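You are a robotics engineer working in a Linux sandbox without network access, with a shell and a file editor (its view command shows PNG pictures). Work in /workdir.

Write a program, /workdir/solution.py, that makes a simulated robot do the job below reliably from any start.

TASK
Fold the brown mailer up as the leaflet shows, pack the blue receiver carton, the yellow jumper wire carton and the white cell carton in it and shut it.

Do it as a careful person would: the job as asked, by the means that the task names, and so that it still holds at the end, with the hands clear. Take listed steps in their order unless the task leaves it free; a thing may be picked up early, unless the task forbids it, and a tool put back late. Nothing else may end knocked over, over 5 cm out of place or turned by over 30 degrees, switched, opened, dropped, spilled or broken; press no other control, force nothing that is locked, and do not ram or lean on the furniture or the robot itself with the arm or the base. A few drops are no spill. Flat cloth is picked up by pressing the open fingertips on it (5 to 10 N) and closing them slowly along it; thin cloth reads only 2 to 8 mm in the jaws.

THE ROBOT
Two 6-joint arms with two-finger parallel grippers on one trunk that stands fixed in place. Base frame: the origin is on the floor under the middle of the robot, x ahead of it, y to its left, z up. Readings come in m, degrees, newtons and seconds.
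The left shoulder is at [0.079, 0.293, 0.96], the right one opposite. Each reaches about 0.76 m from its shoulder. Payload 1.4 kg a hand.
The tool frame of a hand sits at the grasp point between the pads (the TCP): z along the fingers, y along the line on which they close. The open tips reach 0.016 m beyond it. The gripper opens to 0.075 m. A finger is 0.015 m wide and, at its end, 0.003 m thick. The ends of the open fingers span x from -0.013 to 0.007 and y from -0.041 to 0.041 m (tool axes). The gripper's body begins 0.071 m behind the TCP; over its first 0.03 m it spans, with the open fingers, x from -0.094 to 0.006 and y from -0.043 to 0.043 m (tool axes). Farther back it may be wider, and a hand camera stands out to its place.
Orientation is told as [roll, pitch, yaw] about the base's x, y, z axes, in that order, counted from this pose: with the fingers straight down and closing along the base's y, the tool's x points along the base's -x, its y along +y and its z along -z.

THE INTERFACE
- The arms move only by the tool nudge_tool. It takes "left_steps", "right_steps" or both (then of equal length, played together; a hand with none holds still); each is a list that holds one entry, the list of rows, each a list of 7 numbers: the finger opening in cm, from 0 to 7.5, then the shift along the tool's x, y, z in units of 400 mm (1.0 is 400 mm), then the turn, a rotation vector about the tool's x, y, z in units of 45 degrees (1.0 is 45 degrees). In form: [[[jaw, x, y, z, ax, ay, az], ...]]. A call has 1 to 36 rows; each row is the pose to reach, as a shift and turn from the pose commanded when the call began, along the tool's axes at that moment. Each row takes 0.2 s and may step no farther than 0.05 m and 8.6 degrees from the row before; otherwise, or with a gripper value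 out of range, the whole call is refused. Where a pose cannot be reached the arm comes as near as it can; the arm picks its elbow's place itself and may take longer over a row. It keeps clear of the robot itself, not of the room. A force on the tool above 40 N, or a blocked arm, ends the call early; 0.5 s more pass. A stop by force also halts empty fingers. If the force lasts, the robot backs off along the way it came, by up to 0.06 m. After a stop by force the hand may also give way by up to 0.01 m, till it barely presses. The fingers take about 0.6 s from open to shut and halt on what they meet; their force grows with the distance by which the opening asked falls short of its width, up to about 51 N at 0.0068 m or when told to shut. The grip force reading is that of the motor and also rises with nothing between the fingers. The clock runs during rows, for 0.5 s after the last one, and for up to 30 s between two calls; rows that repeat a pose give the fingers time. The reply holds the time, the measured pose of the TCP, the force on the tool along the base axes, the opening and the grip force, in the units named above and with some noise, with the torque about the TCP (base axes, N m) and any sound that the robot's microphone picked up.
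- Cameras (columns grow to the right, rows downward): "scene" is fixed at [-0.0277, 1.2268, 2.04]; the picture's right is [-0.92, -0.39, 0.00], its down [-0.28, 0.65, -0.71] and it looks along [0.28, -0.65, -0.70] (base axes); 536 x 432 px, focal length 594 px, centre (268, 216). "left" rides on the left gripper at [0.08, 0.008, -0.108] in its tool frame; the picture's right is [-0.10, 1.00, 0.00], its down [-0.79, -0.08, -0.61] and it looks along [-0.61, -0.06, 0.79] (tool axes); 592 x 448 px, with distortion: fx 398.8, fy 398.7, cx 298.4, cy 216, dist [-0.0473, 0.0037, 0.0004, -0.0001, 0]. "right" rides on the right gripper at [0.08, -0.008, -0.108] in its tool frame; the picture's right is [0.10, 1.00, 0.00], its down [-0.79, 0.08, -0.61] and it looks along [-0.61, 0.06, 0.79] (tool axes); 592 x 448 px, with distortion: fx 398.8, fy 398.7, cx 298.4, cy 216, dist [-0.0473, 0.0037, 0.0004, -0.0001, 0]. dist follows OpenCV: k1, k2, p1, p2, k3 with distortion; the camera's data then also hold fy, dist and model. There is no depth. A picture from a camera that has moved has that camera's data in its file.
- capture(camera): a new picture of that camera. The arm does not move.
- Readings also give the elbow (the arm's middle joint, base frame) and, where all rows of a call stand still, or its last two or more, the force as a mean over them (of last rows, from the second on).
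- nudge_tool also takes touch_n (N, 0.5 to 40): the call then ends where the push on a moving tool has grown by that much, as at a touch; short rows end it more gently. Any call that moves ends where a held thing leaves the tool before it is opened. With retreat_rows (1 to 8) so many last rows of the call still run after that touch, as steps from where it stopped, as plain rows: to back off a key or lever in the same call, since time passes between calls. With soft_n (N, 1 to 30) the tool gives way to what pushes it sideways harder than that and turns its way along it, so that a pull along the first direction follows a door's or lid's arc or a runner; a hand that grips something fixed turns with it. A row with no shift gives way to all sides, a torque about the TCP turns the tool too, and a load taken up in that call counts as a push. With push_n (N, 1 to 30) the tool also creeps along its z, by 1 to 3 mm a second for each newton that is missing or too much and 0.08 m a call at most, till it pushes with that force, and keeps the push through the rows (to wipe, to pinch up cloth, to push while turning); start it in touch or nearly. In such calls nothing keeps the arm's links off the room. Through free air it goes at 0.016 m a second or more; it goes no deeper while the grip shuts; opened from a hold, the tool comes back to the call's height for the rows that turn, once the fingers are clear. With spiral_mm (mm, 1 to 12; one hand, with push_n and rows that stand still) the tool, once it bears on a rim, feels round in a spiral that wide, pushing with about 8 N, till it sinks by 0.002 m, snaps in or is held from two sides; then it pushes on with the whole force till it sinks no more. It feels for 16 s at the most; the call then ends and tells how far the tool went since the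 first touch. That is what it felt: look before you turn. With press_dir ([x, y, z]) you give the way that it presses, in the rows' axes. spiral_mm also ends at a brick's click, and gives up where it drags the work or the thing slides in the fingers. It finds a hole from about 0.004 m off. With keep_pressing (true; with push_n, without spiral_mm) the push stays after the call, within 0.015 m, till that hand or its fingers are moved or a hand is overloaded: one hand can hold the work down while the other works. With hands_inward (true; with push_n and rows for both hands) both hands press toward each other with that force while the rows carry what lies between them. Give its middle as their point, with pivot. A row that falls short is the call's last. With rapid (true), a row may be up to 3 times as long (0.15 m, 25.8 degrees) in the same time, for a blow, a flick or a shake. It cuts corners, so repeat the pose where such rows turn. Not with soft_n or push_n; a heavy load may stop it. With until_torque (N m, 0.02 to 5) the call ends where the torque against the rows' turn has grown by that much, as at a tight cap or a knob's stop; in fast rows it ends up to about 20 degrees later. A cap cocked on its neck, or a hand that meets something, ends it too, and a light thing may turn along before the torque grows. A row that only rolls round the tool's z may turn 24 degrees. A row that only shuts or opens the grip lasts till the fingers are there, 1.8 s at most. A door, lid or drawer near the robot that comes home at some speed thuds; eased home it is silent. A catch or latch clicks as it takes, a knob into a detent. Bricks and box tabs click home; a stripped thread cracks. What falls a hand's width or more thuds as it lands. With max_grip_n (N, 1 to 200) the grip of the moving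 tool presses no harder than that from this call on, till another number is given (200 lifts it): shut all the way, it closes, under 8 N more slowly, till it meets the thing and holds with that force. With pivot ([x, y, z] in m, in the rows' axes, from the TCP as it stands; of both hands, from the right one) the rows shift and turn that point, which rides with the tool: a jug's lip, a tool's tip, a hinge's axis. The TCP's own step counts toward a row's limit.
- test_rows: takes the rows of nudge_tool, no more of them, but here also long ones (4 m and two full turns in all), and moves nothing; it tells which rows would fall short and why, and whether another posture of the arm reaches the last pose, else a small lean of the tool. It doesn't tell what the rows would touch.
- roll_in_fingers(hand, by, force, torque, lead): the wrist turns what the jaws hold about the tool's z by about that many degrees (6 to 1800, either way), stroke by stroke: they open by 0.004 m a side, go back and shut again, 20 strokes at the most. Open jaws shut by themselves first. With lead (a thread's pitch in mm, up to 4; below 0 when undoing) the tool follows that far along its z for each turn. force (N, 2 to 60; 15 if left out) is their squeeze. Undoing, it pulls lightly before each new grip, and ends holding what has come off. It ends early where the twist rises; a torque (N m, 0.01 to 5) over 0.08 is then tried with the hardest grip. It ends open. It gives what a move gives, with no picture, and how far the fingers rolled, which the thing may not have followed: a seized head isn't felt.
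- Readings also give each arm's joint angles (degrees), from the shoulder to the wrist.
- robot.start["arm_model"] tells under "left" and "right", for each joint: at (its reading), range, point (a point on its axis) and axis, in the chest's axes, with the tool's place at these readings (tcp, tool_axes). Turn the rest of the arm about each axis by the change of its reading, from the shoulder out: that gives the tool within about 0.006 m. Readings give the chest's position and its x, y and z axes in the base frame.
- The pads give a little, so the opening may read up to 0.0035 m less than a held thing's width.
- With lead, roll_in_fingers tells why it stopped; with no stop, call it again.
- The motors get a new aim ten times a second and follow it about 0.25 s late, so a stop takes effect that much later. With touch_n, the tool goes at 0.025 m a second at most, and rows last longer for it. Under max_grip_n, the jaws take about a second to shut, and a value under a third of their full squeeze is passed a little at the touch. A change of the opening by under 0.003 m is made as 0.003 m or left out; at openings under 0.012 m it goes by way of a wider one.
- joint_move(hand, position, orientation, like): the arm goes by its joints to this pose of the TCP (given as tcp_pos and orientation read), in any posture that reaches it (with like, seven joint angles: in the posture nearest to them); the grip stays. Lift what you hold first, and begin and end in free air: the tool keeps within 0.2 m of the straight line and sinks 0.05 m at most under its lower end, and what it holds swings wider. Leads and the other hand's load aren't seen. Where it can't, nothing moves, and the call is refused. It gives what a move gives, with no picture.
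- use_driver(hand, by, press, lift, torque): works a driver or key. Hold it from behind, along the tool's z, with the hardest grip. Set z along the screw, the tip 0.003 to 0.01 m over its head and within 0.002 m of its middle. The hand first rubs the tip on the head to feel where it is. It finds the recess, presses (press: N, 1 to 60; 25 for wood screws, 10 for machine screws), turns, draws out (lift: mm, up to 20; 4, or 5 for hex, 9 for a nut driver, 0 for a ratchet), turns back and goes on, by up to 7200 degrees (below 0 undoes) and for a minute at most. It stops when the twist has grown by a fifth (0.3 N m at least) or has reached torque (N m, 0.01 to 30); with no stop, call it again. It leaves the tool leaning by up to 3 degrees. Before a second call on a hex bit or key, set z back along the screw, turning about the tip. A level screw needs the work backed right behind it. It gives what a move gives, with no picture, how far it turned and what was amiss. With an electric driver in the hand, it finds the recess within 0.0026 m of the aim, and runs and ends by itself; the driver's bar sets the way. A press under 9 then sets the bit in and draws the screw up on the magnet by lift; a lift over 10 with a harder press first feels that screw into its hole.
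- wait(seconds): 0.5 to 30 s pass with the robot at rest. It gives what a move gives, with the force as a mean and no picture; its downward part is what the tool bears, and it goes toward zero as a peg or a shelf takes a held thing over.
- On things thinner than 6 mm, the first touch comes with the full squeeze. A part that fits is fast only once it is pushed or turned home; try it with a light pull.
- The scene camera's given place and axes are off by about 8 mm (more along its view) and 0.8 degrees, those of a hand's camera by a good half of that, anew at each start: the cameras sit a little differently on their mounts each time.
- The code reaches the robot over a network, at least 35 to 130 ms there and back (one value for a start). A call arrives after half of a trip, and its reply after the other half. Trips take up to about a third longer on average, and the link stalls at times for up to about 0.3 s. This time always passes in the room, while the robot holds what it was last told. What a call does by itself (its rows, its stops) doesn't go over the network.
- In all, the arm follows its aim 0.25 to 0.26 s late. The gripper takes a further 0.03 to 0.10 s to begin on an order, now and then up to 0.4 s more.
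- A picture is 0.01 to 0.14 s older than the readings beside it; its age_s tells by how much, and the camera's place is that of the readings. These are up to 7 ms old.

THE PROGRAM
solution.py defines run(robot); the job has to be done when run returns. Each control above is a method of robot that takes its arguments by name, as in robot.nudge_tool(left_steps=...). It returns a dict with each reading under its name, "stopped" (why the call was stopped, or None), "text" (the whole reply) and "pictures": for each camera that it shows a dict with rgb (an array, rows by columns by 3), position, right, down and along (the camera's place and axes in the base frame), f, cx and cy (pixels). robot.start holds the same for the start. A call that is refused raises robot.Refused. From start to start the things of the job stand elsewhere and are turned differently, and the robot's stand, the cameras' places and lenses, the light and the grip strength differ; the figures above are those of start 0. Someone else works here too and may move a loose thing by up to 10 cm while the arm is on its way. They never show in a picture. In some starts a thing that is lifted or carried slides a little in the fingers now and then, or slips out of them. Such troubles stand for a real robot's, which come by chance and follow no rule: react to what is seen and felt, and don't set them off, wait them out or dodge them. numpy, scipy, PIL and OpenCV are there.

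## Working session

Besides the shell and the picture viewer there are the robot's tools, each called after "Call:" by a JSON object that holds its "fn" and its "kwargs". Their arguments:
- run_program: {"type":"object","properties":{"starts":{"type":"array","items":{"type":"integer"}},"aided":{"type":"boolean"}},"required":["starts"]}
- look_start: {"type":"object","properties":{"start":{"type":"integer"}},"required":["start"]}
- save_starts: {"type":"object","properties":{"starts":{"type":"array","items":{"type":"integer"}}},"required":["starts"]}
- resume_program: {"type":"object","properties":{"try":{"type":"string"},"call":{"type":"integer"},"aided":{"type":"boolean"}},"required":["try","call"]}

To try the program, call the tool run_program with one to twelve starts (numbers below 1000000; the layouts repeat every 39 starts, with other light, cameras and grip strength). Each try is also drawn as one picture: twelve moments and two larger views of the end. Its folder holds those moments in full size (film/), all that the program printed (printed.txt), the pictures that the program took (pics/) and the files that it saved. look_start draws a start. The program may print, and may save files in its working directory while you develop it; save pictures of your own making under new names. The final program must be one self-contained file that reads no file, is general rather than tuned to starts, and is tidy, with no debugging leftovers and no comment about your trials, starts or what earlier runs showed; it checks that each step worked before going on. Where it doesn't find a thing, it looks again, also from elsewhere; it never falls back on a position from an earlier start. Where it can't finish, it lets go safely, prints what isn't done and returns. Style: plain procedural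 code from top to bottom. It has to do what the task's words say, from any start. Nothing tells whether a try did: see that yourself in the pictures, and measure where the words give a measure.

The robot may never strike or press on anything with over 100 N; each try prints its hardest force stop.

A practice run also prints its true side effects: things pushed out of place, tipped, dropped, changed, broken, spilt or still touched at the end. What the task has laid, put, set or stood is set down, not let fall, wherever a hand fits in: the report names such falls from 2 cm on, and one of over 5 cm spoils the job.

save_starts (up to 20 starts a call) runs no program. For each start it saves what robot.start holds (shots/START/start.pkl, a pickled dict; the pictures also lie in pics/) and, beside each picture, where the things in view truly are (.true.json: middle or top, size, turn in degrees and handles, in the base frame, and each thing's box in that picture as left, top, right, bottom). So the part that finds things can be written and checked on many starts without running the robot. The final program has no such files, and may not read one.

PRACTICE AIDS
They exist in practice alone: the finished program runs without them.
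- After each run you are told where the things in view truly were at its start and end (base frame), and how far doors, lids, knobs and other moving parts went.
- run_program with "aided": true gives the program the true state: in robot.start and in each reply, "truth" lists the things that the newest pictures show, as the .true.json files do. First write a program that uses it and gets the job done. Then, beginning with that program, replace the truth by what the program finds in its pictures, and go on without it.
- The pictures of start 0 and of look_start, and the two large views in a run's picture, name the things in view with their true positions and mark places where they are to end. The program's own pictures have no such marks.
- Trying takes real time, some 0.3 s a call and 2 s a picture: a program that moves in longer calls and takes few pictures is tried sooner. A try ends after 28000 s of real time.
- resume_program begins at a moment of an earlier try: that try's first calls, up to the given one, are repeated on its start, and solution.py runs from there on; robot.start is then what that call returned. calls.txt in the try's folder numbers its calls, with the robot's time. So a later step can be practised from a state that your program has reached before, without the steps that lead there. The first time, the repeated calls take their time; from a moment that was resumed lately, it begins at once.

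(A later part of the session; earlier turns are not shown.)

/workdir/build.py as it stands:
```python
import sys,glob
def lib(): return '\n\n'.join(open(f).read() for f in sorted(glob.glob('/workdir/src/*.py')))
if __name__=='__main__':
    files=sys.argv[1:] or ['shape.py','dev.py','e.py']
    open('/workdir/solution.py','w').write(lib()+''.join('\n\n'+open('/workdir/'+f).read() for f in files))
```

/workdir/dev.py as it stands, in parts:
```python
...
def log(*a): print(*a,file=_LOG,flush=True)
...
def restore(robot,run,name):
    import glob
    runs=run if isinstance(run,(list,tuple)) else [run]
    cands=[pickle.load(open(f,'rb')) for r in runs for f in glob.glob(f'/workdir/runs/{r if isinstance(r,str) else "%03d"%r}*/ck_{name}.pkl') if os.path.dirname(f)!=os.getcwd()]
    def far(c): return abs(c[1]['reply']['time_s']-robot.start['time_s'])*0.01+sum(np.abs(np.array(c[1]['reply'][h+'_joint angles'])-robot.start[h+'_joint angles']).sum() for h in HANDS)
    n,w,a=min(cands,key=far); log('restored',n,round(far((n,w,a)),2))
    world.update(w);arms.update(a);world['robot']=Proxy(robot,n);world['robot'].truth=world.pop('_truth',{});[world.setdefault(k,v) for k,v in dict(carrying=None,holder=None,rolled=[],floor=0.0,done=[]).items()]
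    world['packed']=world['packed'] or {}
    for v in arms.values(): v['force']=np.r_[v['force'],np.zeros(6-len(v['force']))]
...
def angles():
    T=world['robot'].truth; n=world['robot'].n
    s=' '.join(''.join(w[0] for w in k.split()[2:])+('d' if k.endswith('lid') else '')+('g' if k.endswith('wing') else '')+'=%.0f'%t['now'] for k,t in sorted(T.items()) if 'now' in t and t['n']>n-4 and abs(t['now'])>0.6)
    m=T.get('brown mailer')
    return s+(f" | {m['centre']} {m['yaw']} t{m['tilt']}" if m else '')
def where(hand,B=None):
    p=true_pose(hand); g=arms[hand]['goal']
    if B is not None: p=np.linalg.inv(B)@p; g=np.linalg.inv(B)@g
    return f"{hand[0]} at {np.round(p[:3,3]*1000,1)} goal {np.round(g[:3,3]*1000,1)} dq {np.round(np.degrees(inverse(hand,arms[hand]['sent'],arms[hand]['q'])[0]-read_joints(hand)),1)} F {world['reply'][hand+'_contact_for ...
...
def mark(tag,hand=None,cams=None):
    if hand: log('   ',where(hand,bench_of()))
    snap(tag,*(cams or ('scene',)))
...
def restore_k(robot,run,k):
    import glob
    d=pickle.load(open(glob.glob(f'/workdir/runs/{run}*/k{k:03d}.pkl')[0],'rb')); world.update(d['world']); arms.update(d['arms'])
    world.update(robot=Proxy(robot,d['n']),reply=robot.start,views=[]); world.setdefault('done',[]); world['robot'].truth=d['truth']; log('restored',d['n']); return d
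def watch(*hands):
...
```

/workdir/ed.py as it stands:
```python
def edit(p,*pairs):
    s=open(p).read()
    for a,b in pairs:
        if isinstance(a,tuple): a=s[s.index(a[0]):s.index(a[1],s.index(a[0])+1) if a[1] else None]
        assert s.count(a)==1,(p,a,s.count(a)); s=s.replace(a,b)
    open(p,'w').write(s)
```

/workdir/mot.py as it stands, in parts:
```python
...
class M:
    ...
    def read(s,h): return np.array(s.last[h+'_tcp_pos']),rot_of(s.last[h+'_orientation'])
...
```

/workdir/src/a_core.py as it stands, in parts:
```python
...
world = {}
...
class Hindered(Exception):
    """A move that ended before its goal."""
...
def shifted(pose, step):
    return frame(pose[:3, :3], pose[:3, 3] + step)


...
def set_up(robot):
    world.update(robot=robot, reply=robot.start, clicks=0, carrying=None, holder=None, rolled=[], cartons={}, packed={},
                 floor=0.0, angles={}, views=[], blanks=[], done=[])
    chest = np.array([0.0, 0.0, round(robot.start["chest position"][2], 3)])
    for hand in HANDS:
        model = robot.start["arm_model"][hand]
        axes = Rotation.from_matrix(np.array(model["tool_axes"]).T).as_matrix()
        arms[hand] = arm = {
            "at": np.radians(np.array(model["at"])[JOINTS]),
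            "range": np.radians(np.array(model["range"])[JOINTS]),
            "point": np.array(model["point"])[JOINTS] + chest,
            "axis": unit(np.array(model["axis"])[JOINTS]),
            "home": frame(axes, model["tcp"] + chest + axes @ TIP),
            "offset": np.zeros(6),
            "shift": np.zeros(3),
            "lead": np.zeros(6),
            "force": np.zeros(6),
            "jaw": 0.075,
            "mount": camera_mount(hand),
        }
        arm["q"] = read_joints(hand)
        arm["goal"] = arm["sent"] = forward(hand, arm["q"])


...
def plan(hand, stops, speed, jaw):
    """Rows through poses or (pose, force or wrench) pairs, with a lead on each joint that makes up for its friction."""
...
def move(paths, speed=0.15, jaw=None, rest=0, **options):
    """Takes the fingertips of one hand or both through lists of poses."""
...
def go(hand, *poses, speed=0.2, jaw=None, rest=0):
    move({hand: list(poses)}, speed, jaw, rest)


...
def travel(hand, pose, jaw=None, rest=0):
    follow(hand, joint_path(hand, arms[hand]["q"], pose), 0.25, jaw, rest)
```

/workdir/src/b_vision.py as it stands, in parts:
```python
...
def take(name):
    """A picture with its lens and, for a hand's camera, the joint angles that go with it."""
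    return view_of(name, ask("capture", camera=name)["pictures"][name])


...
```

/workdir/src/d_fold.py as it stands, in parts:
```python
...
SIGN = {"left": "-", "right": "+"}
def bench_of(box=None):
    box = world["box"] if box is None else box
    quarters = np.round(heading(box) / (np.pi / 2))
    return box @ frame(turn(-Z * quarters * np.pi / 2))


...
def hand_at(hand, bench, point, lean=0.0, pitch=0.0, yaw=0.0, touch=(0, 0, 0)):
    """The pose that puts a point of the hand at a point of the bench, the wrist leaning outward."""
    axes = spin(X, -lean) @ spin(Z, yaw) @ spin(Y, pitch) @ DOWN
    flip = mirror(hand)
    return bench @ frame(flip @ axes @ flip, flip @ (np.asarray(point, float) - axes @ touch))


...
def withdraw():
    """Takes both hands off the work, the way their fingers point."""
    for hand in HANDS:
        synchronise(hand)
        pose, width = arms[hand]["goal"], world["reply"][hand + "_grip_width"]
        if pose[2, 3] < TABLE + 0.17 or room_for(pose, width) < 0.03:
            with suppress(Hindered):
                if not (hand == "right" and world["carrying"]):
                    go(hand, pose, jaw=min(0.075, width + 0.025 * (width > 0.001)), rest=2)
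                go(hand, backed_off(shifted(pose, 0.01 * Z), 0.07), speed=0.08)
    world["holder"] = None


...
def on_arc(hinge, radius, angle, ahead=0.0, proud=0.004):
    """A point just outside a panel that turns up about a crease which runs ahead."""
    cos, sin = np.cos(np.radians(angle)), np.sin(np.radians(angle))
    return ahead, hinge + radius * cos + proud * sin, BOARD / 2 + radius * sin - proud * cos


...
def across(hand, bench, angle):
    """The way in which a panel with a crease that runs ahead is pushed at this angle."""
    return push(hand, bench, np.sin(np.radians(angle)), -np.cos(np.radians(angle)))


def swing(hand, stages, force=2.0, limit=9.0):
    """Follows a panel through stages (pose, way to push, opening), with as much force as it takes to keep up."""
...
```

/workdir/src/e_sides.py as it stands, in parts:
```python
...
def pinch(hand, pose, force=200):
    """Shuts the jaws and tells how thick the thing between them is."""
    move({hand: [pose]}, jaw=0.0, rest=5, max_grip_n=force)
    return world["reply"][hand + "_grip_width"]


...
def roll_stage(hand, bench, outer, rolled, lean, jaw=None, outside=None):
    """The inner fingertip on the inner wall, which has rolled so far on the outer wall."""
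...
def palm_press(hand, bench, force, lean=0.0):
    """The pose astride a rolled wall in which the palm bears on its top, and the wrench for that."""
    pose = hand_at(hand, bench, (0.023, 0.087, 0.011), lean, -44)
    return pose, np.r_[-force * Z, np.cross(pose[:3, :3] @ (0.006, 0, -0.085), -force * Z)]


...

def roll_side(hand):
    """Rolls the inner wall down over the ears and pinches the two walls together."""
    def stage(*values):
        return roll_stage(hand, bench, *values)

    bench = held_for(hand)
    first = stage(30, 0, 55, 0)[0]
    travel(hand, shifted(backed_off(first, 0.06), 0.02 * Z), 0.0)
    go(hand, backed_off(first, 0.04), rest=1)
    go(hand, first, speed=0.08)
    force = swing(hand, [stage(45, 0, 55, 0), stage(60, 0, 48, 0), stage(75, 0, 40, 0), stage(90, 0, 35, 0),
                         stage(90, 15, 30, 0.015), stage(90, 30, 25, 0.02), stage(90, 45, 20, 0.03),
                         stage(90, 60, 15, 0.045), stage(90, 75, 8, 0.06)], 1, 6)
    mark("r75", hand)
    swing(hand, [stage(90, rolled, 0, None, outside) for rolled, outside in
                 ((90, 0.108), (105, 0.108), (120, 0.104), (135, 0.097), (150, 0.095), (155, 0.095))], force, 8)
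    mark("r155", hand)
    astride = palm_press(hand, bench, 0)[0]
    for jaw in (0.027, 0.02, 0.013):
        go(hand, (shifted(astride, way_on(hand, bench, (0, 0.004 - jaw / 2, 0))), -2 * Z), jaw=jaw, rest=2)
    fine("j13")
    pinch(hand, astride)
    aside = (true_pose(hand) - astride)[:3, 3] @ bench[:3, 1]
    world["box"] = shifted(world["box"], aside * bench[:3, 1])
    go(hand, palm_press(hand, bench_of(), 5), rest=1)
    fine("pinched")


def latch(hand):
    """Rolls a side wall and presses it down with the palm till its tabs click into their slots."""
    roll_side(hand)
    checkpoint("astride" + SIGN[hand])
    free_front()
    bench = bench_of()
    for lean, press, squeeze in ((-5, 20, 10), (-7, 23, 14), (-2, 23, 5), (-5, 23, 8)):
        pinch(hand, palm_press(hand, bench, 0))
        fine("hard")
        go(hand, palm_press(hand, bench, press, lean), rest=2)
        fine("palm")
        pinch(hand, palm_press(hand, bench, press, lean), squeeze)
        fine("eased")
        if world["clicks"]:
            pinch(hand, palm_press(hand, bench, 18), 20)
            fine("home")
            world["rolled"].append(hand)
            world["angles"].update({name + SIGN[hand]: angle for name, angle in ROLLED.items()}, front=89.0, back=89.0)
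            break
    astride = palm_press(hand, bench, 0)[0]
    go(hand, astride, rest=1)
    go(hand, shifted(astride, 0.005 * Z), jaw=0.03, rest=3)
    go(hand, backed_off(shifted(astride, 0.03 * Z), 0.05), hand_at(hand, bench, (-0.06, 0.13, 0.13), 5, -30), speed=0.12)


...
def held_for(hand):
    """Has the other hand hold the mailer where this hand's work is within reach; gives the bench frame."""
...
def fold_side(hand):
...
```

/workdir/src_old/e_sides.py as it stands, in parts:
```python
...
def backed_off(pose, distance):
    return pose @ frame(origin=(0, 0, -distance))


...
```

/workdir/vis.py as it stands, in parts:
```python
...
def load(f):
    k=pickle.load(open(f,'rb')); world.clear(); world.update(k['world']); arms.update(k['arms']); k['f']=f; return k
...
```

View /workdir/v/a.png

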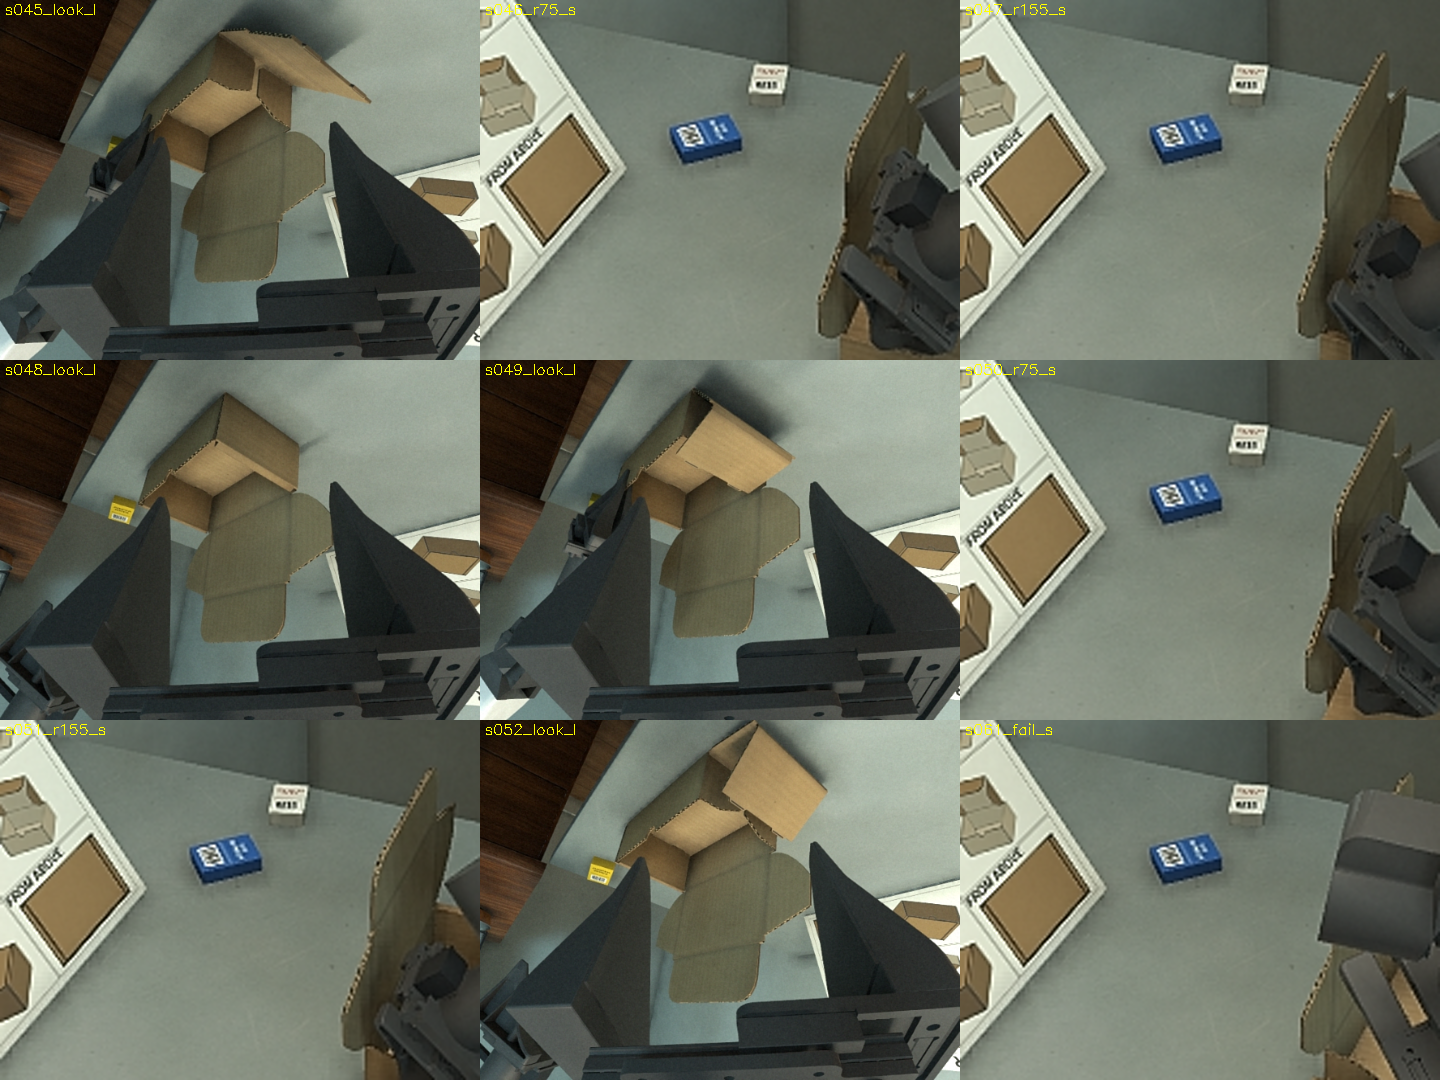

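```bash
cd /workdir && cat > e.py <<'EOF'
@guarded
def run(robot):
    restore(robot,'120_start396','lifted-'); world['corr']=np.eye(4)
    global play
    _p=play
    def play(aims,**k):
        t=_p(aims,**k); r=world['reply']
        if world['robot'].n>466:
            log(world['robot'].n,t[:60],k,r['left_contact_force'],r['left_ft_torque'],r['left_grip_width'],r['left_grip_force'],'|',r['right_contact_force'],where('left',bench_of()))
            if t: log(r['text'])
            take('scene'); take('left'); log('     ',angles()); world['robot'].n-=2
        return t
    roll_side('left')
EOF
python3 build.py
```

```text
(no output)
```

Call:
{"fn": "resume_program", "kwargs": {"try": "120_start396", "call": 450, "aided": true}}

```text
start 396: the program ran to its end; ended at 1082 s after 41 calls; force stops 0; side effects: spares box front is still touched; spares box left side is still touched; spares box left inner is still touched; spares box left roll is still touched; picture: runs/121_start396/film.png
truly, at the start (base frame, m): brown mailer middle [0.426, 0.15, 0.741], turned -60.0 degrees; blue receiver carton middle [0.699, -0.058, 0.748], turned 132.0 degrees; brown mailer inside top [0.43, 0.152, 0.743], turned -60.0 degrees; yellow jumper wire carton middle [0.389, -0.077, 0.748], turned 21.0 degrees; white cell carton middle [0.673, -0.163, 0.749], turned -166.0 degrees; brown mailer left front ear middle [0.298, 0.204, 0.741], turned to -0.0 degrees (shut 90.0, open 0.0); brown mailer front wall middle [0.353, 0.108, 0.741], turned to 0.0 degrees (shut 90.0, open 0.0); brown mailer right front ear middle [0.409, 0.012, 0.741], turned to -0.0 degrees (shut 90.0, open 0.0); brown mailer left outer wall middle [0.365, 0.256, 0.741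], turned to -0.0 degrees (shut 90.0, open 0.0); brown mailer left wall top middle [0.347, 0.287, 0.741], turned to 0.0 degrees (shut 90.0, open 0.0); brown mailer left inner wall middle [0.33, 0.316, 0.741], turned to 0.0 degrees (shut 90.0, open 0.0); brown mailer right inner wall middle [0.523, -0.015, 0.741], turned to 0.0 degrees (shut 90.0, open 0.0); brown mailer right wall top middle [0.505, 0.014, 0.741], turned to 0.0 degrees (shut 90.0, open 0.0); brown mailer right outer wall middle [0.488, 0.044, 0.741], turned to -0.0 degrees (shut 90.0, open 0.0); brown mailer left back ear middle [0.443, 0.289, 0.741], turned to 0.0 degrees (shut 90.0, open 0.0); brown mailer back wall middle [0.501, 0.193, 0.741], turned to -0.0 degrees (shut 90.0, open 0.0)
truly, at the end (base frame, m): brown mailer middle [0.421, 0.099, 0.742], turned -91.0 degrees; blue receiver carton middle [0.699, -0.058, 0.748], turned 132.0 degrees; white cell carton middle [0.673, -0.163, 0.749], turned -166.0 degrees; brown mailer left outer wall middle [0.423, 0.19, 0.773], turned to 90.0 degrees (shut 90.0, open 0.0); brown mailer left back ear middle [0.454, 0.186, 0.772], turned to 89.5 degrees (shut 90.0, open 0.0); brown mailer left inner wall middle [0.423, 0.184, 0.775], turned to 106.0 degrees (shut 90.0, open 0.0); brown mailer left wall top middle [0.423, 0.187, 0.805], turned to 74.3 degrees (shut 90.0, open 0.0); brown mailer left front ear middle [0.392, 0.188, 0.772], turned to 89.5 degrees (shut 90.0, open 0.0); brown mailer front wall middle [0.366, 0.101, 0.773], turned to 87.8 degrees (shut 90.0, open 0.0); brown mailer right inner wall middle [0.419, 0.016, 0.775], turned to 98.4 degrees (shut 90.0, open 0.0); brown mailer right wall top middle [0.419, 0.012, 0.805], turned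 to 80.9 degrees (shut 90.0, open 0.0); brown mailer right outer wall middle [0.419, 0.008, 0.773], turned to 89.6 degrees (shut 90.0, open 0.0); brown mailer back wall middle [0.476, 0.098, 0.773], turned to 88.1 degrees (shut 90.0, open 0.0); brown mailer left lid wing middle [0.481, 0.201, 0.857], turned to 0.0 degrees (shut 90.0, open 0.0); brown mailer lid middle [0.479, 0.098, 0.857], turned to -0.1 degrees (shut 90.0, open 0.0); brown mailer right lid wing middle [0.477, -0.005, 0.857], turned to -0.1 degrees (shut 90.0, open 0.0)
truly, parts that move: brown mailer left front ear turns from 90 (shut) to 0 (open) degrees: -0 at the start, -4.6 to 148.6 on the way, 89.5 at the end; brown mailer front wall turns from 90 (shut) to 0 (open) degrees: 0 at the start, 0 to 137.1 on the way, 87.8 at the end; brown mailer right front ear turns from 90 (shut) to 0 (open) degrees: -0 at the start, -4.6 to 149.8 on the way, 89.5 at the end; brown mailer left outer wall turns from 90 (shut) to 0 (open) degrees: -0 at the start, -0 to 90.4 on the way, 90 at the end; brown mailer left wall top turns from 90 (shut) to 0 (open) degrees: 0 at the start, -0.1 to 98.9 on the way, 74.3 at the end; brown mailer left inner wall turns from 90 (shut) to 0 (open) degrees: 0 at the start, 0 to 106 on the way, 106 at the end; brown mailer right inner wall turns from 90 (shut) to 0 (open) degrees: 0 at the start, 0 to 110 on the way, 98.4 at the end; brown mailer right wall top turns from 90 (shut) to 0 (open) degrees: 0 at the start, 0 to 97.9 on the way, 80.9 at the end
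```

```bash
cd /workdir && cut -c1-260 runs/121_start396/log.txt | tail -40
```

```text
restored 450 0.0
    l at [24.6 70.6 80.3] goal [22.9 75.6 78. ] dq [ 0.4  1.5 -0.8  1.9  2.1 -1. ] F [-4.6, 1.1, 2.3]
r75 fw=88 lbe=90 lfe=90 liw=11 low=90 lwt=67 rfe=90 riw=98 row=90 rwt=81 | [0.419, 0.1, 0.741] -90.0 t0
467  {} [0.4, 0.7, 5.4] [-0.01, 0.11, -0.12] 0.0483 0.4 | [-2.2, -2.5, 8.6] l at [24.7 71.1 34.7] goal [22.9 72.4 33.4] dq [0.4 1.7 1.1 0.9 1.  0.7] F [0.4, 0.7, 5.4]
      bw=89 fw=88 lbe=89 lfe=89 liw=36 low=88 lwt=98 rfe=90 riw=98 row=90 rwt=81 | [0.419, 0.101, 0.741] -90.0 t0
468  {} [-0.1, -2.3, 5.3] [0.01, 0.06, 0.12] 0.0386 1.1 | [-1.8, -3.2, 9.3] l at [25.  76.3 22.3] goal [22.9 75.5 21.8] dq [-0.3  1.6  1.6  0.1 -1.4 -1.2] F [-0.1, -2.3, 5.3]
      bw=89 fw=88 lbe=89 lfe=90 liw=50 low=90 lwt=99 rbe=90 rfe=90 riw=98 row=90 rwt=81 | [0.419, 0.1, 0.741] -90.0 t0
469  {} [0.3, -1.0, 5.2] [-0.01, 0.08, 0.1] 0.0338 0.7 | [-1.3, -2.9, 9.2] l at [24.4 78.3 20.3] goal [22.9 77.6 19.4] dq [-0.3  1.8  1.2  0.7 -1.1 -1. ] F [0.3, -1.0, 5.2]
      bw=89 fw=88 lbe=89 lfe=90 liw=50 low=90 lwt=99 rbe=90 rfe=90 riw=98 row=90 rwt=81 | [0.419, 0.1, 0.741] -91.0 t0
    l at [24.4 78.3 20.3] goal [22.9 77.6 19.4] dq [-0.3  1.8  1.2  0.7 -1.1 -1. ] F [0.3, -1.0, 5.2]
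r155 bw=89 fw=88 lbe=89 lfe=90 liw=50 low=90 lwt=99 rbe=90 rfe=90 riw=98 row=90 rwt=81 | [0.419, 0.1, 0.741] -91.0 t0
471  {} [-5.1, 0.8, 14.6] [-0.12, 0.11, 0.02] 0.0276 9.8 | [-1.6, -2.4, 8.4] l at [24.6 80.4 18. ] goal [23.  77.5 11. ] dq [-0.1  3.3  1.1 -0.6 -1.6 -0.7] F [-5.1, 0.8, 14.6]
      bw=89 fw=88 lfe=90 low=90 lwt=95 rbe=90 rfe=90 riw=98 row=90 rwt=81 | [0.42, 0.1, 0.741] -91.0 t0
472  {} [-3.6, 1.0, 11.2] [-0.18, 0.17, 0.08] 0.0207 12.1 | [-1.3, -2.5, 7.6] l at [26.8 83.3 18.7] goal [23. 81. 11.] dq [ 0.   2.1  1.2 -0.  -1.4 -0.8] F [-3.6, 1.0, 11.2]
      bw=89 fw=88 lfe=90 liw=94 low=90 lwt=76 rbe=90 rfe=90 riw=98 row=90 rwt=81 | [0.421, 0.1, 0.741] -91.0 t0
473  {} [1.5, -1.0, 7.4] [-0.01, 0.63, 0.1] 0.0139 11.2 | [-1.7, -2.7, 8.8] l at [27.3 86.4 19.1] goal [23.  84.5 11. ] dq [-0.2  0.9  1.3 -0.  -1.8 -0.8] F [1.5, -1.0, 7.4]
      bw=89 fw=88 lfe=90 liw=105 low=90 lwt=70 rbe=90 rfe=90 riw=98 row=90 rwt=81 | [0.421, 0.099, 0.741] -91.0 t0
j13 back=88.7 top+=80.9 inner+=98.4 top-=69.6 inner-=104.9 w [0.0139, 0.0027] clicks 0
474  {'max_grip_n': 200} [2.9, -1.8, -0.5] [-0.06, -0.04, 0.06] 0.0086 58.8 | [-2.1, -3.1, 8.5] l at [28.  88.8 19.7] goal [23. 87. 11.] dq [-0.2 -0.3  1.1 -1.7 -1.6 -0.7] F [2.9, -1.8, -0.5]
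      bw=88 fw=88 lfe=90 liw=106 low=90 lwt=74 rbe=90 rfe=90 riw=98 row=90 rwt=81 | [0.421, 0.099, 0.741] -91.0 t0
475  {} [3.0, -2.8, 3.5] [0.07, 0.51, 0.09] 0.0084 58.4 | [-1.2, -3.0, 9.8] l at [27.3 87.3 19.4] goal [23. 87. 11.] dq [-0.4  0.8  1.5  0.9 -1.8 -0.7] F [3.0, -2.8, 3.5]
      bw=88 fw=88 lfe=90 liw=106 low=90 lwt=74 rbe=90 rfe=90 riw=98 row=90 rwt=81 | [0.421, 0.099, 0.742] -91.0 t0
pinched back=88.1 top+=80.9 inner+=98.4 top-=74.3 inner-=106.0 w [0.0084, 0.0027] clicks 0
```

```bash
cd /workdir && cat ed.py && python3 - <<'EOF'
from ed import edit
edit('src/e_sides.py',
('''    """Shuts the jaws and tells how thick the thing between them is."""
    move({hand: [pose]}, jaw=0.0, rest=5, max_grip_n=force)
''','''    """Shuts the jaws, a second time if a jolt halts them, and tells how thick the thing between them is."""
    try:
        move({hand: [pose]}, jaw=0.0, rest=5, max_grip_n=force)
    except Hindered:
        move({hand: [pose]}, 0.05, 0.0, 5, max_grip_n=force)
'''),
(('def roll_side(hand):','    astride = palm_press(hand, bench, 0)[0]\n    for jaw'),'''def roll_side(hand):
    """Rolls the inner wall down over the ears and pinches the two walls together.
    A wall that is already bent over is first raised by the outer finger."""
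    def stage(*values):
        return roll_stage(hand, bench, *values)

    def propped(angle):
        point, lean = on_arc(0.0909, 0.05, angle, 0.01, 0.0015), np.interp(angle, (20, 86), (58, 35))
        return hand_at(hand, bench, point, lean, -25, 0, (0, 0.0375, 0)), across(hand, bench, angle), 0.075

    bench = held_for(hand)
    if hand in world["creased"]:
        raising, rolling = [propped(angle) for angle in (20, 35, 50, 65, 78, 86)], [(120, 0.099)]
    else:
        raising = [stage(30, 0, 55, 0), stage(45, 0, 55, 0), stage(60, 0, 48, 0), stage(75, 0, 40, 0),
                   stage(90, 0, 35, 0), stage(90, 15, 30, 0.015), stage(90, 30, 25, 0.02), stage(90, 45, 20, 0.03),
                   stage(90, 60, 15, 0.045), stage(90, 75, 8, 0.06)]
        rolling = [(90, 0.108), (105, 0.108), (120, 0.104)]
    first, _, opening = raising[0]
    travel(hand, shifted(backed_off(first, 0.06), 0.02 * Z), opening)
    go(hand, backed_off(first, 0.04), rest=1)
    go(hand, first, speed=0.08)
    force = swing(hand, raising[1:], 1, 6)
    mark("r75", hand)
    world["creased"].append(hand)
    swing(hand, [stage(90, rolled, 0, None, outside) for rolled, outside in
                 (*rolling, (135, 0.097), (150, 0.095), (155, 0.095))], force, 8)
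    mark("r155", hand)
'''),
('''    pinch(hand, astride)
    aside''','''    if pinch(hand, astride) < 0.005:
        raise Hindered("the side wall isn't between the fingers")
    aside'''),
('''        go(hand, palm_press(hand, bench, press, lean), rest=2)
''','''        with suppress(Hindered):
            go(hand, palm_press(hand, bench, press, lean), rest=2)
'''))
edit('src/a_core.py',('holder=None, rolled=[], cartons={}, packed={},\n                 floor','holder=None, creased=[], rolled=[],\n                 cartons={}, packed={}, floor'))
edit('dev.py',('holder=None,rolled=[],','holder=None,creased=[],rolled=[],'),("world.setdefault('done',[]);","world.setdefault('done',[]); world.setdefault('creased',[]);"))
EOF
sed -n '/^def roll_side/,/^def latch/p' src/e_sides.py | tail -22; grep -h "^pinched" runs/11[2-8]*/log.txt runs/120*/log.txt | sed 's/.*w \[//' | tr -d ']' | awk -F'[, ]+' '{m=($1>$2)?$1:$2; printf "%s ", m}'; python3 -c "
import pickle;print(pickle.load(open('/workdir/runs/120_start396/k048.pkl','rb'))['n'])"
```

```text
def edit(p,*pairs):
    s=open(p).read()
    for a,b in pairs:
        if isinstance(a,tuple): a=s[s.index(a[0]):s.index(a[1],s.index(a[0])+1) if a[1] else None]
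        assert s.count(a)==1,(p,a,s.count(a)); s=s.replace(a,b)
    open(p,'w').write(s)
    travel(hand, shifted(backed_off(first, 0.06), 0.02 * Z), opening)
    go(hand, backed_off(first, 0.04), rest=1)
    go(hand, first, speed=0.08)
    force = swing(hand, raising[1:], 1, 6)
    mark("r75", hand)
    world["creased"].append(hand)
    swing(hand, [stage(90, rolled, 0, None, outside) for rolled, outside in
                 (*rolling, (135, 0.097), (150, 0.095), (155, 0.095))], force, 8)
    mark("r155", hand)
    astride = palm_press(hand, bench, 0)[0]
    for jaw in (0.027, 0.02, 0.013):
        go(hand, (shifted(astride, way_on(hand, bench, (0, 0.004 - jaw / 2, 0))), -2 * Z), jaw=jaw, rest=2)
    fine("j13")
    if pinch(hand, astride) < 0.005:
        raise Hindered("the side wall isn't between the fingers")
    aside = (true_pose(hand) - astride)[:3, 3] @ bench[:3, 1]
    world["box"] = shifted(world["box"], aside * bench[:3, 1])
    go(hand, palm_press(hand, bench_of(), 5), rest=1)
    fine("pinched")


def latch(hand):
0.0084 0.0084 0.0085 0.0085 0.0085 0.0085 0.0083 0.0085 0.0085 0.0085 0.0085 0.0085 0.0084 0.0084 0.0085 0.0085 0.0085 0.0085 0.0084 0.0085 0.0083 0.0086 0.0084 0.0084 0.0086 0.0086 0.0084 0.0085 0.0086 0.0086 0.0086 0.0086 0.0086 0.0085 0.0084 0.0084 0.0084 0.0085 0.0085 0.0085 0.0085 0.0087 0.0086 0.0084 0.0084 0.0085 0.0085 0.0084 0.0085 0.0084 0.0084 0.0084 0.0085 0.0086 0.0027 0.0027 0.0029 0.0083 0.0084 0.0083 0.0083 0.0083 0.0085 0.0084 0.0084 0.0084 0.0087 0.0084 0.0084 488
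```

```bash
cd /workdir && python3 - <<'EOF'
from ed import edit
edit('src/e_sides.py',('''    world["creased"].append(hand)
''','''    world["creased"].append(hand)
    world["angles"].update({"outer" + SIGN[hand]: 68.0, "top" + SIGN[hand]: 52.0, "inner" + SIGN[hand]: 56.0})
'''))
EOF
cat > e.py <<'EOF'
def breaks(plan):
    global fine,mark
    _f,_m=fine,mark
    def fine(tag):
        if tag in('j13','pinched'): take('scene'); take('left'); take('right'); _f(tag)
        if plan and plan[0]==tag: plan.pop(0); raise Hindered('induced')
    def mark(tag,*a):
        _m(tag,*a)
        if plan and plan[0]==tag: plan.pop(0); raise Hindered('induced')
@guarded
def run(robot):
    restore(robot,'120_start396','lifted-'); world['corr']=np.eye(4)
    breaks(['j13','pinched','r155'])
    fold_side('left')
EOF
python3 build.py; grep -H "^CK lifted" runs/118_start230/log.txt
```

```text
runs/118_start230/log.txt:CK lifted+ 289
runs/118_start230/log.txt:CK lifted- 410
```

Call:
{"fn": "resume_program", "kwargs": {"try": "120_start396", "call": 450, "aided": true}}

```text
start 396: the program ran to its end; ended at 1290 s after 177 calls; force stops 0; side effects: none; picture: runs/122_start396/film.png
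truly, at the start (base frame, m): brown mailer middle [0.426, 0.15, 0.741], turned -60.0 degrees; blue receiver carton middle [0.699, -0.058, 0.748], turned 132.0 degrees; brown mailer inside top [0.43, 0.152, 0.743], turned -60.0 degrees; yellow jumper wire carton middle [0.389, -0.077, 0.748], turned 21.0 degrees; white cell carton middle [0.673, -0.163, 0.749], turned -166.0 degrees; brown mailer left front ear middle [0.298, 0.204, 0.741], turned to -0.0 degrees (shut 90.0, open 0.0); brown mailer front wall middle [0.353, 0.108, 0.741], turned to 0.0 degrees (shut 90.0, open 0.0); brown mailer right front ear middle [0.409, 0.012, 0.741], turned to -0.0 degrees (shut 90.0, open 0.0); brown mailer left outer wall middle [0.365, 0.256, 0.741], turned to -0.0 degrees (shut 90.0, open 0.0); brown mailer left wall top middle [0.347, 0.287, 0.741], turned to 0.0 degrees (shut 90.0, open 0.0); brown mailer left inner wall middle [0.33, 0.316, 0.741], turned to 0.0 degrees (shut 90.0, open 0.0); brown mailer right inner wall middle [0.523, -0.015, 0.741], turned to 0.0 degrees (shut 90.0, open 0.0); brown mailer right wall top middle [0.505, 0.014, 0.741], turned to 0.0 degrees (shut 90.0, open 0.0); brown mailer right outer wall middle [0.488, 0.044, 0.741], turned to -0.0 degrees (shut 90.0, open 0.0); brown mailer left back ear middle [0.443, 0.289, 0.741], turned to 0.0 degrees (shut 90.0, open 0.0); brown mailer back wall middle [0.501, 0.193, 0.741], turned to -0.0 degrees (shut 90.0, open 0.0)
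truly, at the end (base frame, m): brown mailer middle [0.429, 0.099, 0.741], turned -94.0 degrees; blue receiver carton middle [0.699, -0.058, 0.748], turned 132.0 degrees; brown mailer inside top [0.433, 0.099, 0.743], turned -94.0 degrees; yellow jumper wire carton middle [0.38, -0.145, 0.748], turned 12.0 degrees; white cell carton middle [0.673, -0.163, 0.749], turned -166.0 degrees; brown mailer right lid wing middle [0.477, -0.007, 0.857], turned to -0.1 degrees (shut 90.0, open 0.0); brown mailer right wall top middle [0.423, 0.012, 0.805], turned to 81.0 degrees (shut 90.0, open 0.0); brown mailer left wall top middle [0.435, 0.187, 0.804], turned to 91.7 degrees (shut 90.0, open 0.0); brown mailer left lid wing middle [0.491, 0.198, 0.857], turned to -0.8 degrees (shut 90.0, open 0.0); brown mailer right outer wall middle [0.423, 0.008, 0.773], turned to 89.6 degrees (shut 90.0, open 0.0); brown mailer left outer wall middle [0.435, 0.19, 0.773], turned to 89.6 degrees (shut 90.0, open 0.0); brown mailer right inner wall middle [0.423, 0.015, 0.775], turned to 98.3 degrees (shut 90.0, open 0.0); brown mailer left inner wall middle [0.434, 0.183, 0.773], turned to 87.7 degrees (shut 90.0, open 0.0); brown mailer left back ear middle [0.465, 0.184, 0.772], turned to 89.5 degrees (shut 90.0, open 0.0); brown mailer tuck flap middle [0.484, 0.095, 0.937], turned to 0.9 degrees (shut 90.0, open 0.0); brown mailer lid middle [0.484, 0.095, 0.857], turned to -0.3 degrees (shut 90.0, open 0.0)
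truly, parts that move: brown mailer left front ear turns from 90 (shut) to 0 (open) degrees: -0 at the start, -0 to 90.1 on the way, 89.5 at the end; brown mailer front wall turns from 90 (shut) to 0 (open) degrees: 0 at the start, 0 to 91.2 on the way, 89.1 at the end; brown mailer right front ear turns from 90 (shut) to 0 (open) degrees: -0 at the start, -0 to 89.5 on the way, 89.5 at the end; brown mailer left outer wall turns from 90 (shut) to 0 (open) degrees: -0 at the start, -0 to 90.4 on the way, 89.6 at the end; brown mailer left wall top turns from 90 (shut) to 0 (open) degrees: 0 at the start, 0 to 99.5 on the way, 91.7 at the end; brown mailer left inner wall turns from 90 (shut) to 0 (open) degrees: 0 at the start, 0 to 108 on the way, 87.7 at the end; brown mailer right inner wall turns from 90 (shut) to 0 (open) degrees: 0 at the start, 0 to 98.4 on the way, 98.3 at the end; brown mailer right wall top turns from 90 (shut) to 0 (open) degrees: 0 at the start, 0 to 81 on the way, 81 at the end
```

```bash
cd /workdir && grep -v "^  fit" runs/122_start396/log.txt | cut -c1-200 | tail -60
```

```text
restored 450 0.0
CK ears- 450
CK lifted- 450
    l at [23.2 70.7 80.1] goal [22.9 75.6 78. ] dq [ 0.3  1.6 -0.8  1.5  1.9 -1. ] F [-4.8, 1.1, 2.9]
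r75 fw=88 lbe=90 lfe=90 liw=11 low=90 lwt=67 riw=98 row=90 rwt=81 | [0.419, 0.1, 0.741] -90.0 t0
    l at [23.9 78.2 20.9] goal [22.9 77.6 19.4] dq [-0.5  2.   1.2  0.5 -1.5 -1.1] F [1.2, -1.5, 5.6]
r155 bw=89 fw=88 lbe=90 lfe=90 liw=55 low=90 lwt=99 rbe=90 riw=98 row=90 rwt=81 | [0.419, 0.1, 0.741] -91.0 t0
j13 back=88.7 top+=80.9 inner+=98.4 top-=69.4 inner-=105.3 w [0.0137, 0.0027] clicks 0
HINDERED latch induced
TIGHT way left 1 0.01
look l  inner-=55/56 top-=55/57 outer-=52/52 err [6.2 1.6] 0.6 moved [2. 1.]
AGAIN latch
look l   err [5.6 1.2] 0.6 moved [ 2. -1.]
    l at [10.4 70.  70.9] goal [10.  65.2 72.8] dq [ 0.9 -1.6 -1.5  1.2 -0.2  0.7] F [-0.4, 2.5, -5.2]
r75 fw=89 lbe=89 lfe=89 liw=56 low=79 lwt=57 rbe=90 riw=98 row=90 rwt=81 | [0.418, 0.097, 0.742] -92.0 t1
    l at [20.4 74.3 19. ] goal [22.9 77.6 19.4] dq [-0.8  1.5  0.7 -1.3 -0.6 -1.1] F [0.5, -1.6, 4.2]
r155 bw=90 fw=89 lbe=89 lfe=89 liw=82 low=88 lwt=77 rbe=90 riw=98 row=90 rwt=81 | [0.426, 0.09, 0.742] -95.0 t0
j13 back=89.8 top+=80.9 inner+=98.4 top-=82.4 inner-=85.1 w [0.0217, 0.0027] clicks 0
pinched back=89.8 top+=80.9 inner+=98.3 top-=78.6 inner-=90.8 w [0.0196, 0.0027] clicks 0
HINDERED latch induced
TIGHT way left 1 0.008
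look l  inner-=52/56 top-=58/57 outer-=51/52 err [ 4.8 -0.4] 0.4 moved [7. 2.]
AGAIN latch
look l   err [ 6.9 -0.9] 0.3 moved [ 4. -4.]
    l at [12.9 71.3 70.6] goal [10.  65.2 72.8] dq [ 1.2 -2.  -1.   1.  -0.3  0.9] F [-0.2, 4.2, -4.0]
r75 fw=89 lbe=89 lfe=89 liw=56 low=78 lwt=57 ld=-2 rbe=90 riw=98 row=90 rwt=81 | [0.419, 0.096, 0.742] -92.0 t0
    l at [20.8 74.8 19.4] goal [22.9 77.6 19.4] dq [-0.6  1.5  0.6 -1.1 -0.3 -0.9] F [-0.4, -1.4, 3.9]
r155 bw=90 fw=89 lbe=89 lfe=89 liw=80 low=88 lwt=76 rbe=90 riw=98 row=90 rwt=81 | [0.425, 0.092, 0.742] -93.0 t0
HINDERED latch induced
TIGHT way left 1 0.012
look l  inner-=46/56 top-=61/54 outer-=51/52 err [ 7.7 -2. ] 0.3 moved [ -4. -12.]
AGAIN latch
look l   err [ 7.5 -0.9] 0.2 moved [4. 0.]
    l at [11.1 71.9 71.2] goal [10.  65.2 72.8] dq [ 1.2 -1.4 -1.7  1.5 -0.5  0.5] F [-0.5, 4.3, -6.1]
r75 fw=89 lbe=89 lfe=89 liw=56 llwg=-1 low=78 lwt=55 ld=-2 rbe=90 riw=98 row=90 rwt=81 | [0.419, 0.1, 0.742] -92.0 t1
    l at [19.8 74.5 17.9] goal [22.9 77.6 19.4] dq [-0.6  1.4  0.8 -1.6 -0.2 -1.2] F [-0.2, -1.6, 4.1]
r155 bw=90 fw=88 lbe=89 lfe=89 liw=81 llwg=-1 low=88 lwt=76 rbe=90 riw=98 row=90 rwt=81 | [0.426, 0.094, 0.742] -94.0 t0
j13 back=89.7 top+=81.0 inner+=98.3 top-=70.5 inner-=103.0 w [0.0148, 0.0029] clicks 0
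pinched back=89.7 top+=81.0 inner+=98.3 top-=72.2 inner-=108.0 w [0.0086, 0.0027] clicks 0
CK astride- 613
  ! 620  heard: click, click
look l  inner-=96/88 top-=84/92 outer-=90/90 err [5.1 0.5] 0.2 moved [10.  1.]
```

```bash
cd /workdir && python3 - <<'EOF'
from ed import edit
edit('src/e_sides.py',(('    def propped(angle):','    else:\n        raising'),'''    def propped(angle, lean, jaw=0.075):
        point, pitch = on_arc(0.0909, 0.05, angle, 0.015, 0.0015), np.interp(lean, (10, 40), (-40, -25))
        return hand_at(hand, bench, point, lean, pitch, 0, (0, jaw / 2, 0)), across(hand, bench, angle), jaw

    bench = held_for(hand)
    if hand in world["creased"]:
        raising = [propped(20, 58), propped(40, 52), propped(60, 44), propped(76, 36), propped(80, 28, 0.069),
                   propped(82, 20, 0.063), propped(84, 10, 0.057)]
        rolling = [(120, 0.1)]
'''))
s=open('e.py').read()
s=s[:s.index('@guarded')]+'''@guarded
def run(robot):
    restore(robot,'118_start230','lifted+')
    breaks(['j13','pinched','r155'])
    fold_side('right')
    breaks(['pinched','pinched'])
    fold_side('left')
'''
open('e.py','w').write(s)
EOF
python3 build.py
```

```text
(no output)
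```

Call:
{"fn": "resume_program", "kwargs": {"try": "118_start230", "call": 289, "aided": true}}

```text
start 230: the program ran to its end; ended at 1368 s after 431 calls; force stops 0; side effects: none; picture: runs/123_start230/film.png
truly, at the start (base frame, m): brown mailer middle [0.348, 0.152, 0.741], turned -116.0 degrees; blue receiver carton middle [0.457, -0.095, 0.748], turned 84.0 degrees; brown mailer inside top [0.352, 0.15, 0.743], turned -116.0 degrees; yellow jumper wire carton middle [0.317, -0.097, 0.748], turned 73.0 degrees; white cell carton middle [0.314, -0.166, 0.749], turned 109.0 degrees; brown mailer front wall middle [0.272, 0.189, 0.741], turned to 0.0 degrees (shut 90.0, open 0.0); brown mailer left outer wall middle [0.402, 0.262, 0.741], turned to -0.0 degrees (shut 90.0, open 0.0); brown mailer back wall middle [0.425, 0.114, 0.741], turned to -0.0 degrees (shut 90.0, open 0.0); brown mailer left front ear middle [0.321, 0.288, 0.741], turned to -0.0 degrees (shut 90.0, open 0.0); brown mailer right inner wall middle [0.265, -0.021, 0.741], turned to 0.0 degrees (shut 90.0, open 0.0); brown mailer left back ear middle [0.472, 0.215, 0.741], turned to 0.0 degrees (shut 90.0, open 0.0); brown mailer left wall top middle [0.417, 0.293, 0.741], turned to 0.0 degrees (shut 90.0, open 0.0); brown mailer right wall top middle [0.28, 0.01, 0.741], turned to 0.0 degrees (shut 90.0, open 0.0); brown mailer right outer wall middle [0.295, 0.041, 0.741], turned to -0.0 degrees (shut 90.0, open 0.0); brown mailer left inner wall middle [0.432, 0.324, 0.741], turned to 0.0 degrees (shut 90.0, open 0.0); brown mailer right front ear middle [0.224, 0.088, 0.741], turned to -0.0 degrees (shut 90.0, open 0.0)
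truly, at the end (base frame, m): brown mailer middle [0.422, 0.101, 0.741], turned -94.0 degrees; blue receiver carton middle [0.608, -0.125, 0.748], turned 83.0 degrees; brown mailer inside top [0.426, 0.101, 0.743], turned -94.0 degrees; yellow jumper wire carton middle [0.51, -0.143, 0.748], turned 84.0 degrees; white cell carton middle [0.314, -0.166, 0.749], turned 109.0 degrees; brown mailer right lid wing middle [0.467, -0.005, 0.857], turned to -0.1 degrees (shut 90.0, open 0.0); brown mailer left lid wing middle [0.483, 0.2, 0.857], turned to -1.1 degrees (shut 90.0, open 0.0); brown mailer right wall top middle [0.415, 0.014, 0.805], turned to 88.8 degrees (shut 90.0, open 0.0); brown mailer left wall top middle [0.428, 0.189, 0.804], turned to 92.4 degrees (shut 90.0, open 0.0); brown mailer left outer wall middle [0.428, 0.192, 0.773], turned to 89.6 degrees (shut 90.0, open 0.0); brown mailer right outer wall middle [0.415, 0.01, 0.773], turned to 89.6 degrees (shut 90.0, open 0.0); brown mailer left inner wall middle [0.428, 0.185, 0.773], turned to 87.0 degrees (shut 90.0, open 0.0); brown mailer right inner wall middle [0.415, 0.018, 0.774], turned to 90.6 degrees (shut 90.0, open 0.0); brown mailer left back ear middle [0.458, 0.186, 0.771], turned to 89.5 degrees (shut 90.0, open 0.0); brown mailer tuck flap middle [0.475, 0.097, 0.937], turned to 1.2 degrees (shut 90.0, open 0.0); brown mailer lid middle [0.475, 0.097, 0.857], turned to -0.9 degrees (shut 90.0, open 0.0)
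truly, parts that move: brown mailer front wall turns from 90 (shut) to 0 (open) degrees: 0 at the start, 0 to 138.1 on the way, 89.2 at the end; brown mailer left outer wall turns from 90 (shut) to 0 (open) degrees: -0 at the start, -0 to 90.4 on the way, 89.6 at the end; brown mailer back wall turns from 90 (shut) to 0 (open) degrees: -0 at the start, -0 to 147.2 on the way, 90.5 at the end; brown mailer left front ear turns from 90 (shut) to 0 (open) degrees: -0 at the start, -6.5 to 151.6 on the way, 89.5 at the end; brown mailer right inner wall turns from 90 (shut) to 0 (open) degrees: 0 at the start, -0.1 to 97.7 on the way, 90.6 at the end; brown mailer left back ear turns from 90 (shut) to 0 (open) degrees: 0 at the start, -28.2 to 149.9 on the way, 89.5 at the end; brown mailer left wall top turns from 90 (shut) to 0 (open) degrees: 0 at the start, -0.2 to 99.2 on the way, 92.4 at the end; brown mailer right wall top turns from 90 (shut) to 0 (open) degrees: 0 at the start, -0.1 to 98.7 on the way, 88.8 at the end
```

```bash
cd /workdir && grep -vE "^  fit|^    [lr] at|^CK|^flap|^AGAIN" runs/123_start230/log.txt | cut -c1-150 | tail -70
```

```text
restored 289 0.0
r75 bw=85 fw=88 lfe=-1 low=1 lwt=1 rbe=99 rfe=90 riw=12 row=90 rwt=65 | [0.436, 0.161, 0.741] -89.0 t0
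r155 bw=87 fw=87 lfe=-1 low=1 lwt=1 rbe=90 rfe=90 riw=56 row=90 rwt=99 | [0.436, 0.161, 0.741] -89.0 t0
  ! 311 stopped in row 3 (right hand): the held thing left the tool; the commanded pose is now the measured one stopped in row 3 (right hand): the hel
  ! 316  heard: click, click
j13 back=88.0 top+=81.6 inner+=97.7 w [0.0027, 0.0135] clicks 2
HINDERED latch induced
look r  inner+=92/98 top+=84/82 outer+=89/90 err [1.4 1.5] 0.1 moved [-0. -2.]
look r   err [2.7 1.6] -0.4 moved [1. 0.]
r75 fw=89 low=3 lwt=1 ld=1 rbe=90 rfe=90 riw=98 row=90 rwt=82 | [0.44, 0.158, 0.746] -85.0 t3
r155 bw=89 fw=89 low=1 lwt=1 rbe=90 rfe=90 riw=97 row=90 rwt=82 | [0.435, 0.154, 0.742] -89.0 t0
j13 back=88.6 top+=83.9 inner+=95.4 w [0.0027, 0.0127] clicks 2
pinched back=88.6 top+=84.4 inner+=96.1 w [0.0027, 0.0086] clicks 2
HINDERED latch induced
look r  inner+=98/95 top+=87/84 outer+=89/90 err [2.4 1.6] -0.3 moved [2. 2.]
look r   err [3.  1.2] -0.1 moved [0. 0.]
r75 bw=89 fw=89 low=3 lwt=1 ld=2 rbe=90 riw=95 row=90 rwt=84 | [0.44, 0.16, 0.746] -85.0 t3
r155 bw=89 fw=89 lbe=-11 low=1 lwt=1 rbe=90 riw=95 row=90 rwt=84 | [0.435, 0.157, 0.743] -89.0 t1
HINDERED latch induced
TIGHT way right 1 0.012
look r  inner+=98/95 top+=87/84 outer+=89/90 err [2.  1.2] -0.2 moved [3. 4.]
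look r   err [3.1 1.4] -0.0 moved [-1.  1.]
r75 bw=90 fw=89 low=3 lwt=1 ld=2 rbe=90 riw=95 row=90 rwt=84 | [0.44, 0.16, 0.746] -84.0 t3
r155 bw=89 fw=90 lbe=-11 low=1 lwt=1 rbe=90 riw=95 row=90 rwt=84 | [0.434, 0.156, 0.742] -89.0 t0
j13 back=89.3 top+=85.8 inner+=93.6 w [0.0027, 0.0127] clicks 2
pinched back=89.3 top+=86.0 inner+=94.5 w [0.0027, 0.0086] clicks 2
look r  inner+=96/90 top+=84/89 outer+=90/90 err [2.2 1. ] -0.5 moved [ 0. -1.]
look l   err [ 1.1 -1.3] -0.3 moved [ 0. -3.]
look l  back ear-=92/90 back=89/89 err [ 0.5 -1.4] -0.5 moved [ 2. -1.]
look l  front ear-=89/91 back ear-=87/90 back=89/89 err [ 2.5 -0.6] -0.3 moved [2. 1.]
under bw=89 fw=89 lbe=90 lfe=91 liw=3 low=7 lwt=4 ld=-1 rbe=90 riw=90 row=90 rwt=89 | [0.422, 0.097, 0.742] -91.0 t1
look l  outer-=41/40 err [ 1.2 -1.8] -0.6 moved [ 1. -1.]
r75 fw=88 lbe=90 lfe=91 liw=10 llwg=-1 low=90 lwt=65 ld=-1 riw=90 row=90 rwt=89 | [0.422, 0.097, 0.741] -91.0 t0
r155 bw=89 fw=88 lbe=90 lfe=90 liw=55 llwg=-1 low=90 lwt=99 rbe=90 riw=90 row=90 rwt=89 | [0.422, 0.097, 0.741] -91.0 t0
j13 back=89.4 top+=88.9 inner+=90.4 top-=69.5 inner-=105.1 w [0.0139, 0.0027] clicks 0
pinched back=88.5 top+=88.9 inner+=90.4 top-=75.4 inner-=104.9 w [0.0086, 0.0027] clicks 0
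HINDERED latch induced
TIGHT way left 1 0.01
look l  inner-=106/100 top-=80/79 outer-=89/90 err [ 3.7 -1.2] -0.4 moved [ 4. -1.]
look l   err [ 3.6 -1.2] -0.4 moved [ 7. -3.]
  ! 612  heard: click, click
r75 bw=91 fw=90 lbe=90 liw=99 llwg=-1 low=90 lwt=80 ld=3 rbe=90 riw=90 row=90 rwt=89 | [0.432, 0.086, 0.747] -99.0 t3
r155 bw=91 fw=89 lbe=90 liw=99 llwg=-1 low=90 lwt=81 rbe=90 riw=90 row=90 rwt=89 | [0.426, 0.091, 0.741] -93.0 t0
j13 back=90.6 top+=88.8 inner+=90.5 top-=85.9 inner-=93.6 w [0.0133, 0.0027] clicks 2
pinched back=90.6 top+=88.8 inner+=90.5 top-=86.9 inner-=93.6 w [0.0086, 0.0027] clicks 2
HINDERED latch induced
TIGHT way left 1 0.006
look l  inner-=101/93 top-=90/87 outer-=88/90 err [ 3.  -2.6] -0.7 moved [ 5. -3.]
look l   err [ 2.8 -2.1] -0.7 moved [ 3. -1.]
r75 bw=91 fw=90 liw=93 llwg=-1 low=90 lwt=87 ld=6 riw=90 row=90 rwt=89 | [0.43, 0.09, 0.748] -98.0 t4
r155 bw=91 fw=90 liw=93 llwg=-1 low=90 lwt=87 ld=-1 riw=90 row=90 rwt=89 | [0.421, 0.095, 0.742] -92.0 t1
j13 back=90.6 top+=88.8 inner+=90.5 top-=89.9 inner-=90.5 w [0.0131, 0.0025] clicks 2
pinched back=90.6 top+=88.8 inner+=90.5 top-=90.0 inner-=90.5 w [0.0086, 0.0025] clicks 2
look l  inner-=96/87 top-=84/92 outer-=90/90 err [ 2.3 -2.2] -1.0 moved [3. 4.]
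```

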